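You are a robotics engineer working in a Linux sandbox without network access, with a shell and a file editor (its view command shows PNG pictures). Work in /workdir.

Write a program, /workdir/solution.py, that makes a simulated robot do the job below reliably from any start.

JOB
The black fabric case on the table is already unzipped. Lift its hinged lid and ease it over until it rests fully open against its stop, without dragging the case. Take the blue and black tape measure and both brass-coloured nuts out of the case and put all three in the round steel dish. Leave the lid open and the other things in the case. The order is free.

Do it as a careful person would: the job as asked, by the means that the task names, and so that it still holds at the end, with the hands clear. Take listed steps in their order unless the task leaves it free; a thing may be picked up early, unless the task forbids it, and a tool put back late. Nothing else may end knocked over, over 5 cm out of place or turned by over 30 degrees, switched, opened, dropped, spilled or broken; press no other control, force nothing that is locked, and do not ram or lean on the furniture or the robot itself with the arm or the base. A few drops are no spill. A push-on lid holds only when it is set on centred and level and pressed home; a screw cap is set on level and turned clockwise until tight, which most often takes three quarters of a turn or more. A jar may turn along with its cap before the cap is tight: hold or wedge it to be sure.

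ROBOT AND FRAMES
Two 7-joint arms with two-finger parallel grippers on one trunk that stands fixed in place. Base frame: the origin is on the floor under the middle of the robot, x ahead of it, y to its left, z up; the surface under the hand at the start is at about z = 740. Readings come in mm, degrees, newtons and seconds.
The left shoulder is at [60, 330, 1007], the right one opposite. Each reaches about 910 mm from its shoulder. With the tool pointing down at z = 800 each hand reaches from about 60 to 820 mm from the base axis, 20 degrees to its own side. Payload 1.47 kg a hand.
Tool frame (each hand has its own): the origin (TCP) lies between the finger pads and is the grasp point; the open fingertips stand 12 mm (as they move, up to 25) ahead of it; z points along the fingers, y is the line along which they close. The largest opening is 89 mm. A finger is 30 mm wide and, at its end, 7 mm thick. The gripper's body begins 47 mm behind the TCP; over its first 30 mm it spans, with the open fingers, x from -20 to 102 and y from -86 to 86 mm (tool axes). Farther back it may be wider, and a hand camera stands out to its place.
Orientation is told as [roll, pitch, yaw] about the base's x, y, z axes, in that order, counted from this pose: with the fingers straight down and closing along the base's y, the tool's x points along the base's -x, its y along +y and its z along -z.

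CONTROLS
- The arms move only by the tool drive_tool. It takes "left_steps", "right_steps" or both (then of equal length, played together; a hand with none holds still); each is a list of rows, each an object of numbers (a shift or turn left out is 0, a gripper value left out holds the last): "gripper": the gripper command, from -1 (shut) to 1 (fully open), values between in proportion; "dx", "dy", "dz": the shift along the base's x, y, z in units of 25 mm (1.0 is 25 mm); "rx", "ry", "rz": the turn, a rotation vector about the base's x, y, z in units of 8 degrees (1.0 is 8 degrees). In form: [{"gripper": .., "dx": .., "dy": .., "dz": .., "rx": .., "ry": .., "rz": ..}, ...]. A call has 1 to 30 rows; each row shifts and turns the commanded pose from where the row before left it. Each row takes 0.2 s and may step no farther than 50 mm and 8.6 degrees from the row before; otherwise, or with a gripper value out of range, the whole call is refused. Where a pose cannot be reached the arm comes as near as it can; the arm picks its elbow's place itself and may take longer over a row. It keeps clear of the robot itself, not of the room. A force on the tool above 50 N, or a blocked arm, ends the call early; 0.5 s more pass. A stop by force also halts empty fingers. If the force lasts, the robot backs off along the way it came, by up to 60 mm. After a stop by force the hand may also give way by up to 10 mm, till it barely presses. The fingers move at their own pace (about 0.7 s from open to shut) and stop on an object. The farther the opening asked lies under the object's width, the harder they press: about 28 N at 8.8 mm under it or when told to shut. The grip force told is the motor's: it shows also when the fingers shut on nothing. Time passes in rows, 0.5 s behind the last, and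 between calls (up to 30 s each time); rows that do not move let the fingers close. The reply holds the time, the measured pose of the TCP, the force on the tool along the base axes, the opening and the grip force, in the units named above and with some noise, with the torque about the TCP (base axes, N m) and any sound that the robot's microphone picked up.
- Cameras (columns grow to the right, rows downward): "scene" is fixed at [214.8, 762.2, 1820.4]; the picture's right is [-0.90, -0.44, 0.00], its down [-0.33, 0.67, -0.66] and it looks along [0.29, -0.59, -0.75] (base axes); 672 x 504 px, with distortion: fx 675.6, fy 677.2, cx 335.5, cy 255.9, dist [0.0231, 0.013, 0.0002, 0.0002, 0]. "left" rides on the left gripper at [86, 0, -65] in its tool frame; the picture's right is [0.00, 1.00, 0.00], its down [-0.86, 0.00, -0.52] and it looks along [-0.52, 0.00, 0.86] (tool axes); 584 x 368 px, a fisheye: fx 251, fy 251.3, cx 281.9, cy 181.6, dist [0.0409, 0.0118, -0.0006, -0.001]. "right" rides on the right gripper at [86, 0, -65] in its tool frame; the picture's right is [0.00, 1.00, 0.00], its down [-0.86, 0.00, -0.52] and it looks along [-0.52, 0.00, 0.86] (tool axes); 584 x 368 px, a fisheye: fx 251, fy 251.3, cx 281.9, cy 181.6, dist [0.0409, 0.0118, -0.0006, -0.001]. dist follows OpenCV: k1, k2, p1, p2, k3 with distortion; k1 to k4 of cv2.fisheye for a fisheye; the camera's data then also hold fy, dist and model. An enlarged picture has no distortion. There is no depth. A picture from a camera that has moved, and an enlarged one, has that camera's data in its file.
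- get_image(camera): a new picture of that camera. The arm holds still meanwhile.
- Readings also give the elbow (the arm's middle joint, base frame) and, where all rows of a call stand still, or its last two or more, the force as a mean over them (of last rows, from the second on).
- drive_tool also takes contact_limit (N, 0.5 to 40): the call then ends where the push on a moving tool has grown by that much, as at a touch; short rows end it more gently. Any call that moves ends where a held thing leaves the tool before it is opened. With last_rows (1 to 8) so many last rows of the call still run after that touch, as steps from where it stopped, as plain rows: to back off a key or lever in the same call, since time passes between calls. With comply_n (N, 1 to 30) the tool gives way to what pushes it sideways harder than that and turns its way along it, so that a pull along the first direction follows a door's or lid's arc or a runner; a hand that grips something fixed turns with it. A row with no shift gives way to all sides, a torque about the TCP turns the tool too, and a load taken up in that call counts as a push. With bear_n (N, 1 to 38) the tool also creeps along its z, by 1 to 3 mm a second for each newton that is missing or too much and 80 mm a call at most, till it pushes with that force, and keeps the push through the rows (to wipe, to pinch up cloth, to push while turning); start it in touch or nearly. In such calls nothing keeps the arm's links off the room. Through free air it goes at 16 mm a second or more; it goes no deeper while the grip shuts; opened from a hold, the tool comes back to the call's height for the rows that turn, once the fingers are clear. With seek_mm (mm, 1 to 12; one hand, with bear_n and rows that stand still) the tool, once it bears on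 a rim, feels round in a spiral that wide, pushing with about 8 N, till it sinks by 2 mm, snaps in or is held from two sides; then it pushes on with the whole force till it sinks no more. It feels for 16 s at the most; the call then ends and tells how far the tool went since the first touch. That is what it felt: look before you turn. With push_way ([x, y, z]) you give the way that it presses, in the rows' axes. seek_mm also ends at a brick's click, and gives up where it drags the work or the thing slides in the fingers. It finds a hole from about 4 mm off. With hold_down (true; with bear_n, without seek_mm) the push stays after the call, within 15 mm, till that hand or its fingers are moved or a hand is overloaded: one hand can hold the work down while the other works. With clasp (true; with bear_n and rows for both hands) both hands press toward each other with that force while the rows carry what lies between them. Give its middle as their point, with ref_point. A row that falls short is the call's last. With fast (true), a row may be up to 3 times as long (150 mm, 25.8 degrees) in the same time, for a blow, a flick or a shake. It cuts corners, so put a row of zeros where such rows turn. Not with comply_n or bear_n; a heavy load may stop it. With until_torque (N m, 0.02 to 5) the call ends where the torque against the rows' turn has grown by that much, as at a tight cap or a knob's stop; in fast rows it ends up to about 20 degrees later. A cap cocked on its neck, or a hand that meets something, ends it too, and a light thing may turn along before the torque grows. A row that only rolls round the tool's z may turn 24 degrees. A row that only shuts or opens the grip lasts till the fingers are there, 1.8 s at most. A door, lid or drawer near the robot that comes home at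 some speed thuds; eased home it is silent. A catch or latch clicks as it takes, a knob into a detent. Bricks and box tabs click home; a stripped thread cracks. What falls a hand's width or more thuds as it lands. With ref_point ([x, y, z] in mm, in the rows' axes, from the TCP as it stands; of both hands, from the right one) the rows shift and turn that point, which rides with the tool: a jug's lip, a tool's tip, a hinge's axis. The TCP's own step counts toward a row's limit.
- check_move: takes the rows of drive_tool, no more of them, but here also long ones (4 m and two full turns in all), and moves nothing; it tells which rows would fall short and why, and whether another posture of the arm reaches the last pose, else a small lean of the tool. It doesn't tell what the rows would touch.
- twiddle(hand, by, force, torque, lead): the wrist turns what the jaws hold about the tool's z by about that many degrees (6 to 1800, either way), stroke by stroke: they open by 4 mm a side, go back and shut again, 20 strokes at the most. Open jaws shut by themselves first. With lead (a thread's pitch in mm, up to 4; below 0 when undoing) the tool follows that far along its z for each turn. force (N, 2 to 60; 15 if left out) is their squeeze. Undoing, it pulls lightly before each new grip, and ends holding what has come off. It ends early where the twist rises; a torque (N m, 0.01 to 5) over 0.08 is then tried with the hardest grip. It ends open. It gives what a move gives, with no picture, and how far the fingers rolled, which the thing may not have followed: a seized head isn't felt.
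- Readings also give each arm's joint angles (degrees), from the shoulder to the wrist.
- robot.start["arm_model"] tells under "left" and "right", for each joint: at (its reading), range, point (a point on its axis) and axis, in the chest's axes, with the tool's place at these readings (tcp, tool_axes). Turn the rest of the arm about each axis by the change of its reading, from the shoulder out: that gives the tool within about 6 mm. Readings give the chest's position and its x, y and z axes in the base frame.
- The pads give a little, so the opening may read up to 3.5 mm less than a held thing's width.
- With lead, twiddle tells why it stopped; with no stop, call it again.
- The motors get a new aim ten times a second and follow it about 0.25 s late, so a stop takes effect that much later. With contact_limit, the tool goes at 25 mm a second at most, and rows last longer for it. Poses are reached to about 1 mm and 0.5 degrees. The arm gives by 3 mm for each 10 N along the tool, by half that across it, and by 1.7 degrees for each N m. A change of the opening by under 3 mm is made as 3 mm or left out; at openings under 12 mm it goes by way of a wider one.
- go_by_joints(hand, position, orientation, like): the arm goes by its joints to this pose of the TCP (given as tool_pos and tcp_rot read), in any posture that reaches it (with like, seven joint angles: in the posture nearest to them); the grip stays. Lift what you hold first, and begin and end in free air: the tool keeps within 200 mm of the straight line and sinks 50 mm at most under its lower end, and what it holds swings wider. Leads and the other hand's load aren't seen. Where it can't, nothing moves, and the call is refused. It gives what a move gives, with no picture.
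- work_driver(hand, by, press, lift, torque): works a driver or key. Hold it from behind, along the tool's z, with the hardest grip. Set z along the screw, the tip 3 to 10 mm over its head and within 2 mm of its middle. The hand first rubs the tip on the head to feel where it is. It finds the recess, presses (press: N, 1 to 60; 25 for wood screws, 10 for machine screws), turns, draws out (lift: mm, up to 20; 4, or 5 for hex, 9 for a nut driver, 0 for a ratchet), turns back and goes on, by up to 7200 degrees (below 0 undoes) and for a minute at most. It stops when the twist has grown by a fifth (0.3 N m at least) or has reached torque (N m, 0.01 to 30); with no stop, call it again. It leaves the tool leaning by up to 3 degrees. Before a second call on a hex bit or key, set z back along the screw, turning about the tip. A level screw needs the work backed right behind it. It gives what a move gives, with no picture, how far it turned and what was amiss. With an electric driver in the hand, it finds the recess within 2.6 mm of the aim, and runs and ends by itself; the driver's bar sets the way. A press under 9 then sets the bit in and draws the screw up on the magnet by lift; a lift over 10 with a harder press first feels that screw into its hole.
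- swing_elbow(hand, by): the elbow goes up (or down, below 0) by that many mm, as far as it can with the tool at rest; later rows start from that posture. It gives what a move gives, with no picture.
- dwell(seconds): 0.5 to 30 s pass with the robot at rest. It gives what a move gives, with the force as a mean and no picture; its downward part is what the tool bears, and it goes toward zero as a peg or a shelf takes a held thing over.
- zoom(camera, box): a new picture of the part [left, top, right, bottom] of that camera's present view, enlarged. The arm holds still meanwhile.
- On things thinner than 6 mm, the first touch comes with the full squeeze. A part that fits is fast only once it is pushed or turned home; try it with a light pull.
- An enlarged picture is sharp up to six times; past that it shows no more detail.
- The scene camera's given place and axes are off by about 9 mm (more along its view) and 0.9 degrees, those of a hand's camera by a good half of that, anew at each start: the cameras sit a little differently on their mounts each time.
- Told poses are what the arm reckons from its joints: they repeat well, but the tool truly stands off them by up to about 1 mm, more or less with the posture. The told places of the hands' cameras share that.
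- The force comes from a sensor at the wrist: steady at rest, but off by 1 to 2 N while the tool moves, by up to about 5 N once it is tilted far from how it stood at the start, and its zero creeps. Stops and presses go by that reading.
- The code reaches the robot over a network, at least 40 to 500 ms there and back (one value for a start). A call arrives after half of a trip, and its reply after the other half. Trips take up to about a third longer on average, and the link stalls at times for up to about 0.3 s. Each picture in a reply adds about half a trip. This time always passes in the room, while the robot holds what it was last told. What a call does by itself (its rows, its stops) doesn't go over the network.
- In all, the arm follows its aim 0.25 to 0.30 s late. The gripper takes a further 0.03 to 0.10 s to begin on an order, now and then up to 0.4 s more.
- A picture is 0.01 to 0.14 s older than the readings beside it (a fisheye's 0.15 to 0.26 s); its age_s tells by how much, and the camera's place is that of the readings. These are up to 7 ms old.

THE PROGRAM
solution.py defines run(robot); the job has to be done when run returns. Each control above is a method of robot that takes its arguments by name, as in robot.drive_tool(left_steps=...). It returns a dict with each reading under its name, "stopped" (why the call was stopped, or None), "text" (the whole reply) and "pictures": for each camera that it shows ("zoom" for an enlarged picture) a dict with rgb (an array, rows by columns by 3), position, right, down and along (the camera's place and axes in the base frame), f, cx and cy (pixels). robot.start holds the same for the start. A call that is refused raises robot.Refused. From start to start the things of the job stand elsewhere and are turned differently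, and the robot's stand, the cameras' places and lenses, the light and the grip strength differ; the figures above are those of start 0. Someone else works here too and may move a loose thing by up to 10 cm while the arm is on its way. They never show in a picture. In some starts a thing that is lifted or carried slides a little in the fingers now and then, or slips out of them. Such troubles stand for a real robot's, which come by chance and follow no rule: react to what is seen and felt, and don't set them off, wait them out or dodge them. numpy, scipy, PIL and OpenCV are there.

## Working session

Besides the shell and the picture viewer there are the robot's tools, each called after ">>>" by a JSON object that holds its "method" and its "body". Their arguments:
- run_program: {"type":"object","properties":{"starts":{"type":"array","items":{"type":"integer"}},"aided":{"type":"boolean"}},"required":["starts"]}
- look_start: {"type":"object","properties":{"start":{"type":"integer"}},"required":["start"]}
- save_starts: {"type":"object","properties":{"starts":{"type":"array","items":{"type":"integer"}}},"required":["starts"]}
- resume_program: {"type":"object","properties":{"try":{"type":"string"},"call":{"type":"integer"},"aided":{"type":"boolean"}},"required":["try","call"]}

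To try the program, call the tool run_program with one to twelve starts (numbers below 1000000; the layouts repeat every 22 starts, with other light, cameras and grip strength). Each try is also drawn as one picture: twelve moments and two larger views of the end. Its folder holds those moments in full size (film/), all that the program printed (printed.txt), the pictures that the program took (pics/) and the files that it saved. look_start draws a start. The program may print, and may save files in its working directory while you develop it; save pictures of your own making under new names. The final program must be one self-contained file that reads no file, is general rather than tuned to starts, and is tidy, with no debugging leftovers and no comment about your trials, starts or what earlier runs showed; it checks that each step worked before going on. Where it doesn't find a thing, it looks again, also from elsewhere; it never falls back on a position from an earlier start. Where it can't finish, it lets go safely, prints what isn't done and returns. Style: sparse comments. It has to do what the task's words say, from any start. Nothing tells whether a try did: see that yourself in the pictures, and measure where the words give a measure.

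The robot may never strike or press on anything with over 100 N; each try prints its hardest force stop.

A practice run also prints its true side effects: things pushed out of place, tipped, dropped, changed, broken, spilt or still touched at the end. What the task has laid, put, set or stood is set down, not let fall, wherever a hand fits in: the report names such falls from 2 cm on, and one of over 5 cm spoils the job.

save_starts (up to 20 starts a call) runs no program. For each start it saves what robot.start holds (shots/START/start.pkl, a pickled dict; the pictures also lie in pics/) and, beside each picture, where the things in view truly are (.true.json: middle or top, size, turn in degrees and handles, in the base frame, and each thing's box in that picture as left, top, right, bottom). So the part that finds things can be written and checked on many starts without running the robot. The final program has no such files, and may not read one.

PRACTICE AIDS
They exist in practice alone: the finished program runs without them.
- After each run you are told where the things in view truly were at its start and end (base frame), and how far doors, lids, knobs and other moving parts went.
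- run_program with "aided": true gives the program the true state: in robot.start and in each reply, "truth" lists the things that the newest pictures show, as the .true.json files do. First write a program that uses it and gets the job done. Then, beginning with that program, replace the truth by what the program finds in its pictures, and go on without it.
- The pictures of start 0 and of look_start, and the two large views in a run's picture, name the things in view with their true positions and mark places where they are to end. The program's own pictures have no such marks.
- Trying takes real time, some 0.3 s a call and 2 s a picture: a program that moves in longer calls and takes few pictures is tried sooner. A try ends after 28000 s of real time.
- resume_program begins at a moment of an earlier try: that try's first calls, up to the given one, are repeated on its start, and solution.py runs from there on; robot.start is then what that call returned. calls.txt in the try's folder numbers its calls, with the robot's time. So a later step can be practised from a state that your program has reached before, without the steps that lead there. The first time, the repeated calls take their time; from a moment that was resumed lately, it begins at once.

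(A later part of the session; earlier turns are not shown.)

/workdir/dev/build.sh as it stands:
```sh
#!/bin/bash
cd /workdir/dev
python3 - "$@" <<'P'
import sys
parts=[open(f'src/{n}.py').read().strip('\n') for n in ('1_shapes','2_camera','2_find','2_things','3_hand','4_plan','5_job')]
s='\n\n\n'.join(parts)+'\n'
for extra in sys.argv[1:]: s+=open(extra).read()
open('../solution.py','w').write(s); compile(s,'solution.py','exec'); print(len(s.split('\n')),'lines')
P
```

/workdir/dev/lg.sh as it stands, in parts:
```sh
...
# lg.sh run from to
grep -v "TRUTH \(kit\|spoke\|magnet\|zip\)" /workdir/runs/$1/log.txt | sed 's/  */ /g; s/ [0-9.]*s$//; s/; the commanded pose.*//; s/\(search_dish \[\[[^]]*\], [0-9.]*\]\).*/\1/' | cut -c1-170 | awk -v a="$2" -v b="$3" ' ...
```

```bash
cd /workdir/dev; for r in 015_start3 015_start19; do echo == $r; grep "TRUTH \(axle\|kit\|spoke\|magnet\)\|SAY\|^.slide_free\] \|plan_slide\|plan_press\|plan_grasp\|lower\|pick_up-lift" ../runs/$r/log.txt | grep -v TOUCH | sed 's/  */ /g; s/ [0-9.]*s$//; s/ q\[.*//; s/\] \[[^]]*\] F/] F/' | cut -c1-120 | tail -n +12; done
```

```text
== 015_start3
SAY the nut is not where it was
 plan_grasp Grasp([758.3, 174.7, 769.6] swing[-1.0, -4.0, 0.0] head-13 o44 c4.4 0.010)
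 lower -2.40
[pick_up-lift] t156.7 left [758.2, 175.3, 769.3] F[-0.2, -0.3, -0.2] w21.1
[pick_up-lift] t158.1 left [758.5, 174.7, 784.8] F[-0.2, 0.0, -0.2] w21.1
SAY FAULT on [831. 109. 740.]
SAY the nut slipped out of the fingers
 TRUTH axle nut [831.0, 109.0, 757.0] -73.0 0 [752.0, 763.0]
 plan_grasp Grasp([830.5, 115.0, 773.3] swing[-35.0, -19.0, 0.0] head-61 o44 c26.3 0.200)
 plan_slide [-30.3, 17.5, 0.0]
 plan_press Grasp([839.6, 105.0, 783.0] swing[-8.0, -27.0, 0.0] head-16 o44.0 c7.0 0.000)
[slide_free] t183.4 left [837.8, 105.4, 807.6] F[-0.5, -0.7, 0.9] w0.0
 lower 7.78
[slide_free] t188.8 left [806.6, 123.9, 788.5] F[-0.2, -1.1, 1.1] w0.0
[slide_free] t190.4 left [805.9, 124.2, 827.7] F[-0.4, -0.9, 1.0] w0.0
 TRUTH axle nut [828.0, 110.0, 757.0] -76.0 0 [752.0, 763.0]
 TRUTH spoke key [833.0, 113.0, 747.0] -92.0 0 [743.0, 752.0]
 plan_grasp Grasp([827.8, 109.5, 774.0] swing[-8.0, -27.0, 0.0] head-16 o36 c27.3 0.265)
 plan_slide [-33.8, 9.1, 0.0]
 plan_press Grasp([837.1, 106.9, 783.0] swing[-8.0, -27.0, 0.0] head-16 o44.0 c7.0 0.000)
[slide_free] t203.8 left [835.6, 108.1, 807.6] F[-0.5, -1.0, 1.0] w0.0
 lower 7.38
[slide_free] t209.1 left [800.4, 117.7, 791.6] F[0.6, -1.4, 3.9] w0.0
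[slide_free] t210.7 left [800.4, 117.4, 829.9] F[-0.5, -1.0, 0.8] w0.0
 TRUTH axle nut [808.0, 115.0, 757.0] -77.0 0 [752.0, 763.0]
 TRUTH spoke key [816.0, 117.0, 747.0] -93.0 0 [743.0, 752.0]
 plan_grasp Grasp([810.8, 114.6, 772.6] swing[-6.0, -19.0, 0.0] head-16 o44 c19.4 0.263)
 plan_slide [-30.3, 17.5, 0.0]
 plan_press Grasp([818.5, 111.1, 782.8] swing[-7.0, -23.0, 0.0] head-16 o44.0 c6.0 0.000)
[slide_free] t224.9 left [815.9, 111.7, 807.7] F[-0.2, -1.2, 1.1] w0.0
 lower 7.94
[slide_free] t230.2 left [784.9, 130.5, 790.8] F[0.4, -1.8, 3.2] w0.0
[slide_free] t231.7 left [784.4, 130.1, 829.4] F[-0.4, -0.9, 1.0] w0.0
 TRUTH axle nut [784.0, 130.0, 757.0] -84.0 0 [752.0, 763.0]
 TRUTH spoke key [794.0, 131.0, 747.0] -94.0 0 [743.0, 752.0]
 plan_grasp Grasp([788.5, 128.6, 772.0] swing[-4.0, -15.0, 0.0] head-15 o44 c17.7 0.260)
 lower -2.84
[pick_up-lift] t253.2 left [783.8, 128.0, 776.1] F[-2.1, -1.9, 6.5] w19.2
[pick_up-lift] t254.5 left [783.3, 129.5, 786.5] F[-0.6, -0.9, 0.5] w19.2
SAY FAULT hex [706. 109. 740.]
SAY the nut slipped out of the fingers
 TRUTH axle nut [711.0, 107.0, 748.0] -76.0 0 [743.0, 754.0]
 TRUTH spoke key [802.0, 120.0, 747.0] -126.0 0 [743.0, 752.0]
 plan_grasp Grasp([714.8, 107.2, 768.5] swing[0.0, -0.0, 0.0] head-34 o44 c9.2 0.157)
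 plan_slide [33.8, 9.1, 0.0]
 plan_press Grasp([716.3, 103.8, 779.4] swing[-1.0, -4.0, 0.0] head-19 o44.0 c1.0 0.000)
[slide_free] t281.8 left [716.1, 103.0, 804.0] F[-0.4, -1.1, 0.4] w0.0
[slide_free] t283.7 left [716.3, 102.0, 782.5] F[-0.6, -0.9, 0.8] w0.0
 lower -0.62
[slide_free] t289.3 left [750.3, 112.3, 778.7] F[-1.6, -1.3, 3.0] w0.0
[slide_free] t290.9 left [749.9, 111.3, 816.9] F[-0.3, -0.9, 0.2] w0.0
 TRUTH axle nut [736.0, 114.0, 748.0] -76.0 0 [743.0, 754.0]
 TRUTH axle nut [700.0, 154.0, 748.0] -65.0 0 [743.0, 754.0]
 TRUTH kit hex key [693.0, 120.0, 745.0] -70.0 0 [743.0, 748.0]
 TRUTH magnet disc [843.0, 186.0, 745.0] -87.0 0 [743.0, 748.0]
 plan_grasp Grasp([739.7, 114.3, 769.6] swing[1.0, -4.0, 0.0] head12 o44 c3.4 0.000)
 lower -2.10
[pick_up-lift] t310.1 left [738.8, 114.9, 769.2] F[-0.4, -0.5, 0.6] w22.0
[pick_up-lift] t311.4 left [738.9, 114.6, 784.4] F[-0.5, -0.7, 0.3] w22.0
SAY FAULT keywall [825. 84. 740.]
SAY the nut slipped out of the fingers
 TRUTH axle nut [826.0, 84.0, 748.0] -71.0 0 [743.0, 754.0]
 plan_grasp None
 plan_grasp None
 plan_slide [24.7, 24.7, 0.0]
 plan_press Grasp([823.3, 80.9, 783.1] swing[-2.0, -32.0, 0.0] head-3 o44.0 c9.2 0.000)
[slide_free] t337.5 left [824.4, 80.4, 807.8] F[-0.7, -0.9, 1.5] w0.0
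[slide_free] t339.5 left [823.9, 80.5, 786.9] F[-0.6, -0.9, 1.7] w0.0
 lower -1.24
[slide_free] t345.3 left [848.3, 106.0, 781.2] F[-0.4, -1.1, 1.6] w0.0
[slide_free] t347.0 left [848.4, 105.2, 822.1] F[-0.6, -1.1, 1.6] w0.0
 TRUTH axle nut [837.0, 93.0, 748.0] -64.0 0 [743.0, 754.0]
 plan_grasp Grasp([704.3, 153.6, 768.5] swing[0.0, -0.0, 0.0] head-15 o44 c3.5 0.025)
 lower -2.04
[pick_up-lift] t366.7 left [703.2, 153.1, 768.5] F[-0.5, -0.7, 0.7] w19.2
[pick_up-lift] t368.0 left [702.9, 153.0, 783.5] F[-0.5, -0.5, 0.6] w19.2
SAY FAULT disc [821. 156. 740.]
SAY the nut slipped out of the fingers
 TRUTH axle nut [819.0, 155.0, 751.0] -68.0 17 [742.0, 761.0]
 plan_grasp Grasp([821.1, 155.0, 772.6] swing[-4.0, -19.0, 0.0] head-13 o44 c19.0 0.244)
 plan_slide [-33.8, 9.1, 0.0]
 plan_press Grasp([829.4, 152.9, 782.8] swing[-5.0, -23.0, 0.0] head-13 o44.0 c6.0 0.000)
[slide_free] t393.4 left [828.9, 152.0, 807.9] F[-0.6, -1.1, 1.5] w0.0
[slide_free] t395.3 left [827.8, 153.2, 786.6] F[-0.7, -1.2, 2.1] w0.0
 lower 3.74
[slide_free] t400.1 left [794.8, 163.6, 781.2] F[-0.5, -0.8, 1.4] w0.0
[slide_free] t401.7 left [794.4, 163.3, 821.9] F[-0.5, -0.8, 1.1] w0.0
 TRUTH axle nut [816.0, 156.0, 748.0] -71.0 0 [743.0, 754.0]
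 plan_grasp Grasp([816.2, 153.8, 773.0] swing[7.0, -23.0, 0.0] head17 o44 c20.4 0.200)
 plan_slide [-33.8, 9.1, 0.0]
 plan_press Grasp([826.0, 152.5, 782.8] swing[-5.0, -23.0, 0.0] head-13 o44.0 c6.0 0.000)
[slide_free] t414.8 left [827.1, 152.9, 808.3] F[-0.7, -1.1, 1.3] w0.0
[slide_free] t416.8 left [826.3, 152.4, 784.8] F[-0.6, -1.2, 1.1] w0.0
 lower -1.06
[slide_free] t422.3 left [791.9, 162.0, 781.8] F[0.2, -1.3, 2.5] w0.0
[slide_free] t423.9 left [792.7, 162.4, 821.9] F[-0.3, -1.2, 1.1] w0.0
 TRUTH axle nut [783.0, 165.0, 748.0] -71.0 0 [743.0, 754.0]
 plan_grasp Grasp([786.5, 163.5, 772.0] swing[-14.0, -9.0, 0.0] head-58 o44 c10.3 0.011)
 lower -2.64
[pick_up-lift] t444.1 left [785.6, 161.9, 771.3] F[-0.6, -1.2, 0.8] w19.2
[pick_up-lift] t445.4 left [785.1, 162.0, 786.5] F[-0.7, -1.1, 0.2] w19.2
 TRUTH axle nut [378.0, 206.0, 799.0] -71.0 1 [794.0, 805.0]
 lower 0.80
 TRUTH axle nut [374.0, 206.0, 759.0] -71.0 0 [754.0, 765.0]
 plan_grasp Grasp([833.7, 101.9, 773.2] swing[-42.0, -23.0, 0.0] head-62 o36 c42.5 0.006)
 plan_slide [24.7, 24.7, 0.0]
 plan_press Grasp([832.5, 89.5, 783.1] swing[-11.0, -34.0, 0.0] head-17 o44.0 c9.0 0.000)
[slide_free] t483.3 left [833.6, 89.3, 808.6] F[-1.0, -1.2, 2.0] w0.0
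[slide_free] t485.2 left [832.1, 89.2, 786.3] F[-1.2, -1.3, 1.8] w0.0
 lower -0.41
[slide_free] t490.9 left [857.5, 114.6, 779.9] F[-0.9, -1.4, 2.3] w0.0
[slide_free] t492.5 left [857.1, 113.5, 820.4] F[-1.4, -1.3, 0.9] w0.0
 TRUTH axle nut [804.0, 158.0, 748.0] 52.0 180 [743.0, 754.0]
 plan_grasp Grasp([806.9, 158.2, 772.6] swing[-14.0, -15.0, 0.0] head-43 o44 c21.9 0.339)
 plan_slide [-33.8, 9.1, 0.0]
 plan_press Grasp([816.9, 155.4, 782.4] swing[-4.0, -19.0, 0.0] head-13 o44.0 c5.0 0.000)
[slide_free] t505.8 left [814.1, 155.3, 807.1] F[-1.0, -1.1, 1.3] w0.0
[slide_free] t507.7 left [813.1, 155.2, 785.6] F[-0.8, -1.2, 1.4] w0.0
 lower -0.36
[slide_free] t513.0 left [779.6, 165.5, 781.3] F[-0.6, -1.0, 1.6] w0.0
[slide_free] t514.5 left [779.5, 165.5, 820.9] F[-0.5, -1.2, 1.1] w0.0
 TRUTH axle nut [792.0, 170.0, 748.0] 37.0 180 [743.0, 754.0]
 plan_grasp Grasp([796.1, 169.9, 772.0] swing[5.0, -15.0, 0.0] head18 o44 c11.3 0.029)
 lower -2.14
[pick_up-lift] t553.5 left [792.2, 169.4, 772.0] F[-0.5, -0.9, 1.4] w21.7
[pick_up-lift] t554.8 left [791.7, 169.9, 787.4] F[-0.6, -0.5, 0.8] w21.7
 TRUTH axle nut [414.0, 174.0, 799.0] -114.0 179 [793.0, 805.0]
 lower -0.40
 TRUTH axle nut [411.0, 175.0, 759.0] -132.0 180 [754.0, 765.0]
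SAY Done: the lid is open and all three things are in the dish.
== 015_start19
[pick_up-lift] t140.9 left [764.3, 99.8, 771.6] F[-0.1, 0.0, -0.1] w19.2
[pick_up-lift] t142.1 left [764.0, 99.9, 786.9] F[0.0, -0.1, -0.4] w19.2
SAY FAULT keywall [824. 88. 740.]
SAY the nut slipped out of the fingers
 TRUTH axle nut [819.0, 77.0, 753.0] -24.0 90 [738.0, 767.0]
 plan_grasp None
 plan_grasp None
 plan_slide [-24.7, 24.7, 0.0]
 plan_press Grasp([821.0, 75.7, 783.1] swing[7.0, -35.0, 0.0] head11 o44.0 c22.5 0.000)
[slide_free] t167.9 left [818.9, 76.8, 807.9] F[0.1, -0.7, -0.2] w0.0
 lower 7.79
[slide_free] t173.1 left [793.0, 101.6, 781.8] F[-0.2, -0.8, -0.2] w0.0
[slide_free] t174.5 left [792.9, 102.0, 821.9] F[-0.5, -0.9, 0.0] w0.0
 TRUTH axle nut [816.0, 84.0, 753.0] -26.0 90 [743.0, 762.0]
 plan_grasp None
 plan_grasp None
 plan_slide [-24.7, 24.7, 0.0]
 plan_press Grasp([821.3, 75.7, 783.1] swing[7.0, -31.0, 0.0] head12 o44.0 c16.8 0.000)
[slide_free] t190.5 left [818.7, 76.3, 808.0] F[-0.2, -0.4, -0.3] w0.0
 lower 7.96
[slide_free] t195.8 left [793.5, 101.8, 786.8] F[-0.2, -0.6, -0.3] w0.0
[slide_free] t197.3 left [792.5, 101.7, 827.2] F[-0.4, -0.5, -0.4] w0.0
 TRUTH axle nut [808.0, 95.0, 753.0] -29.0 90 [738.0, 767.0]
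 plan_grasp Grasp([805.4, 103.3, 772.6] swing[-43.0, -22.0, 0.0] head-62 o44 c36.1 0.202)
 plan_slide [-30.3, 17.5, 0.0]
 plan_press Grasp([817.6, 90.2, 782.8] swing[-7.0, -23.0, 0.0] head-17 o44.0 c6.0 0.000)
[slide_free] t211.3 left [813.8, 91.9, 808.5] F[-0.2, -0.2, -0.2] w0.0
 lower 8.54
[slide_free] t216.5 left [785.7, 108.3, 791.0] F[1.0, -0.8, 2.7] w0.0
[slide_free] t217.9 left [783.8, 109.3, 828.2] F[-0.3, -0.1, -0.5] w0.0
 TRUTH axle nut [779.0, 112.0, 753.0] -30.0 90 [738.0, 767.0]
 plan_grasp Grasp([781.4, 110.0, 772.0] swing[-5.0, -15.0, 0.0] head-17 o44 c6.5 0.000)
 lower -1.64
[pick_up-lift] t235.2 left [777.7, 111.2, 772.6] F[-0.1, -0.3, 0.0] w11.3
[pick_up-lift] t236.6 left [777.8, 111.7, 787.4] F[-0.2, 0.1, -0.4] w11.3
SAY FAULT wall [760. 68. 740.]
SAY the nut slipped out of the fingers
 TRUTH axle nut [762.0, 68.0, 753.0] -19.0 90 [738.0, 767.0]
 plan_grasp None
 plan_grasp None
 plan_slide [-9.1, 33.8, 0.0]
 plan_press Grasp([768.1, 65.1, 782.4] swing[3.0, -20.0, 0.0] head9 o44.0 c19.0 0.000)
[slide_free] t267.4 left [765.9, 68.3, 806.6] F[-0.3, -0.2, 0.0] w0.0
 lower 8.14
[slide_free] t272.6 left [756.5, 99.5, 790.3] F[-1.0, -1.6, 3.3] w0.0
[slide_free] t274.1 left [756.7, 100.3, 828.6] F[-0.3, -0.2, -0.3] w0.0
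 TRUTH axle nut [758.0, 95.0, 753.0] -19.0 90 [738.0, 767.0]
 TRUTH kit hex key [691.0, 124.0, 745.0] -70.0 0 [743.0, 748.0]
 TRUTH spoke key [836.0, 114.0, 747.0] -90.0 0 [743.0, 752.0]
 TRUTH magnet disc [841.0, 190.0, 745.0] -87.0 0 [743.0, 748.0]
 plan_grasp Grasp([758.5, 92.3, 772.0] swing[-14.0, -7.0, 0.0] head-64 o44 c9.1 0.000)
 lower -1.64
[pick_up-lift] t293.3 left [758.2, 97.5, 772.7] F[-0.1, -0.1, 0.1] w11.3
[pick_up-lift] t294.5 left [757.7, 97.6, 786.8] F[-0.2, 0.2, -0.2] w11.3
SAY FAULT hex [694. 137. 740.]
SAY the nut slipped out of the fingers
 TRUTH axle nut [695.0, 134.0, 753.0] -64.0 90 [738.0, 767.0]
 plan_grasp Grasp([757.2, 177.6, 769.6] swing[-1.0, -4.0, 0.0] head-12 o44 c2.3 0.000)
 lower -1.30
[pick_up-lift] t326.6 left [758.1, 178.4, 770.4] F[-0.1, 0.1, 0.0] w21.6
[pick_up-lift] t327.8 left [758.5, 178.2, 785.2] F[0.0, 0.2, -0.3] w21.6
SAY FAULT corner [641. 182. 740.]
SAY the nut slipped out of the fingers
 TRUTH axle nut [640.0, 182.0, 748.0] -74.0 0 [743.0, 754.0]
 plan_grasp Grasp([693.7, 133.2, 768.5] swing[0.0, -0.0, 0.0] head-17 o44 c6.9 0.099)
 plan_slide [9.1, 33.8, 0.0]
 plan_press Grasp([692.4, 128.4, 778.4] swing[0.0, -0.0, 0.0] head-17 o44.0 c0.0 0.000)
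[slide_free] t351.2 left [691.4, 129.5, 803.7] F[0.0, 0.2, 0.2] w0.0
 lower 8.64
[slide_free] t356.3 left [700.5, 162.8, 787.0] F[-0.6, -1.0, 3.1] w0.0
[slide_free] t357.8 left [700.7, 164.0, 823.9] F[-0.1, 0.3, -0.3] w0.0
 TRUTH axle nut [703.0, 165.0, 753.0] -64.0 90 [738.0, 767.0]
 plan_grasp Grasp([703.1, 164.0, 768.5] swing[0.0, -0.0, 0.0] head-14 o44 c0.2 0.000)
 lower -1.24
[pick_up-lift] t374.7 left [701.4, 166.4, 769.5] F[-0.2, 0.1, 0.1] w11.3
[pick_up-lift] t376.0 left [701.5, 166.5, 784.3] F[-0.1, 0.1, -0.5] w11.3
SAY the nut slipped out of the fingers
 TRUTH axle nut [646.0, 145.0, 748.0] 71.0 0 [743.0, 754.0]
 plan_grasp Grasp([655.3, 140.5, 769.4] swing[0.0, -0.0, 0.0] head12 o36 c30.1 0.194)
 plan_slide [17.7, -17.7, 0.0]
 plan_press Grasp([652.9, 144.0, 780.3] swing[-2.0, -8.0, 0.0] head-18 o44.0 c2.0 0.000)
[slide_free] t403.2 left [652.9, 144.4, 805.8] F[0.2, 0.1, -0.1] w0.0
[slide_free] t405.1 left [653.5, 145.6, 783.8] F[0.0, 0.0, 0.1] w0.0
 lower 0.25
[slide_free] t409.5 left [671.8, 127.2, 780.0] F[0.1, 0.5, 1.4] w0.0
[slide_free] t410.9 left [671.5, 127.1, 819.1] F[0.0, 0.1, -0.4] w0.0
 TRUTH axle nut [660.0, 131.0, 748.0] 71.0 0 [743.0, 754.0]
 plan_grasp Grasp([661.0, 129.4, 768.5] swing[0.0, -0.0, 0.0] head12 o44 c12.0 0.146)
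 plan_slide [33.8, 9.1, 0.0]
 plan_press Grasp([662.5, 126.0, 779.4] swing[-1.0, -4.0, 0.0] head-18 o44.0 c1.0 0.000)
[slide_free] t424.8 left [662.1, 127.0, 804.3] F[0.0, 0.0, 0.1] w0.0
[slide_free] t426.6 left [662.7, 126.9, 783.2] F[0.0, 0.1, 0.0] w0.0
 lower 0.38
[slide_free] t431.8 left [696.3, 136.4, 779.7] F[-0.9, -0.8, 2.9] w0.0
[slide_free] t433.3 left [696.7, 136.4, 818.4] F[-0.1, 0.0, -0.4] w0.0
 TRUTH axle nut [649.0, 184.0, 748.0] -74.0 0 [743.0, 754.0]
 TRUTH axle nut [683.0, 139.0, 748.0] 70.0 0 [743.0, 754.0]
 TRUTH kit hex key [711.0, 125.0, 745.0] -86.0 0 [743.0, 748.0]
 TRUTH spoke key [845.0, 114.0, 747.0] -91.0 0 [743.0, 752.0]
 TRUTH magnet disc [850.0, 189.0, 745.0] -88.0 0 [743.0, 748.0]
 plan_grasp Grasp([683.3, 138.7, 768.5] swing[0.0, -0.0, 0.0] head28 o44 c8.8 0.110)
 plan_slide [35.0, 0.0, 0.0]
 plan_press Grasp([678.3, 138.7, 778.4] swing[0.0, -0.0, 0.0] head-17 o44.0 c0.0 0.000)
[slide_free] t446.1 left [679.1, 138.9, 803.5] F[0.1, -0.1, 0.2] w0.0
[slide_free] t447.9 left [678.1, 138.5, 780.9] F[0.1, -0.3, 0.0] w0.0
 lower 0.54
[slide_free] t452.7 left [712.4, 138.6, 778.8] F[-1.2, -0.4, 2.9] w0.0
[slide_free] t454.2 left [712.4, 138.7, 817.7] F[-0.1, -0.1, 0.2] w0.0
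 TRUTH axle nut [653.0, 184.0, 748.0] -75.0 0 [743.0, 754.0]
 TRUTH axle nut [706.0, 140.0, 748.0] 69.0 0 [743.0, 754.0]
 TRUTH kit hex key [728.0, 120.0, 745.0] -105.0 0 [743.0, 748.0]
 TRUTH spoke key [848.0, 113.0, 747.0] -91.0 0 [743.0, 752.0]
 TRUTH magnet disc [854.0, 189.0, 745.0] -88.0 0 [743.0, 748.0]
 plan_grasp Grasp([706.9, 139.9, 768.5] swing[0.0, -0.0, 0.0] head-46 o44 c8.1 0.104)
 lower 3.46
[pick_up-lift] t471.8 left [706.2, 138.7, 774.4] F[0.0, 0.0, 0.1] w19.2
[pick_up-lift] t473.0 left [706.7, 139.1, 789.8] F[0.0, -0.1, -0.1] w19.2
 TRUTH axle nut [358.0, 53.0, 798.0] 28.0 1 [793.0, 804.0]
 lower 0.20
 TRUTH axle nut [358.0, 52.0, 759.0] 28.0 0 [754.0, 765.0]
 plan_grasp None
 plan_grasp None
 plan_slide [30.3, -17.5, 0.0]
 plan_press Grasp([658.9, 180.3, 780.3] swing[-4.0, -7.0, 0.0] head-29 o44.0 c2.8 0.000)
[slide_free] t514.2 left [658.2, 181.7, 805.4] F[0.1, -0.4, 0.1] w0.0
[slide_free] t516.1 left [659.1, 180.9, 782.9] F[0.0, -0.1, 0.0] w0.0
 lower 0.55
[slide_free] t520.8 left [688.8, 162.9, 779.9] F[-1.2, 0.2, 2.8] w0.0
[slide_free] t522.2 left [688.7, 162.7, 818.5] F[0.1, -0.3, 0.0] w0.0
 TRUTH axle nut [680.0, 167.0, 748.0] -75.0 0 [743.0, 754.0]
 plan_grasp Grasp([681.4, 166.3, 769.4] swing[0.0, -0.0, 0.0] head-30 o36 c4.1 0.000)
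 lower -1.16
[pick_up-lift] t562.3 left [682.0, 167.6, 770.2] F[-0.1, -0.2, 0.0] w19.2
[pick_up-lift] t563.5 left [681.8, 167.8, 785.8] F[-0.1, -0.2, -0.1] w19.2
 TRUTH axle nut [381.0, 13.0, 814.0] -34.0 1 [808.0, 820.0]
 lower 0.30
 TRUTH axle nut [382.0, 14.0, 759.0] -33.0 0 [754.0, 765.0]
SAY Done: the lid is open and all three things are in the dish.
```

```bash
cd /workdir/dev; ./build.sh rec.py
```

```text
1633 lines
```

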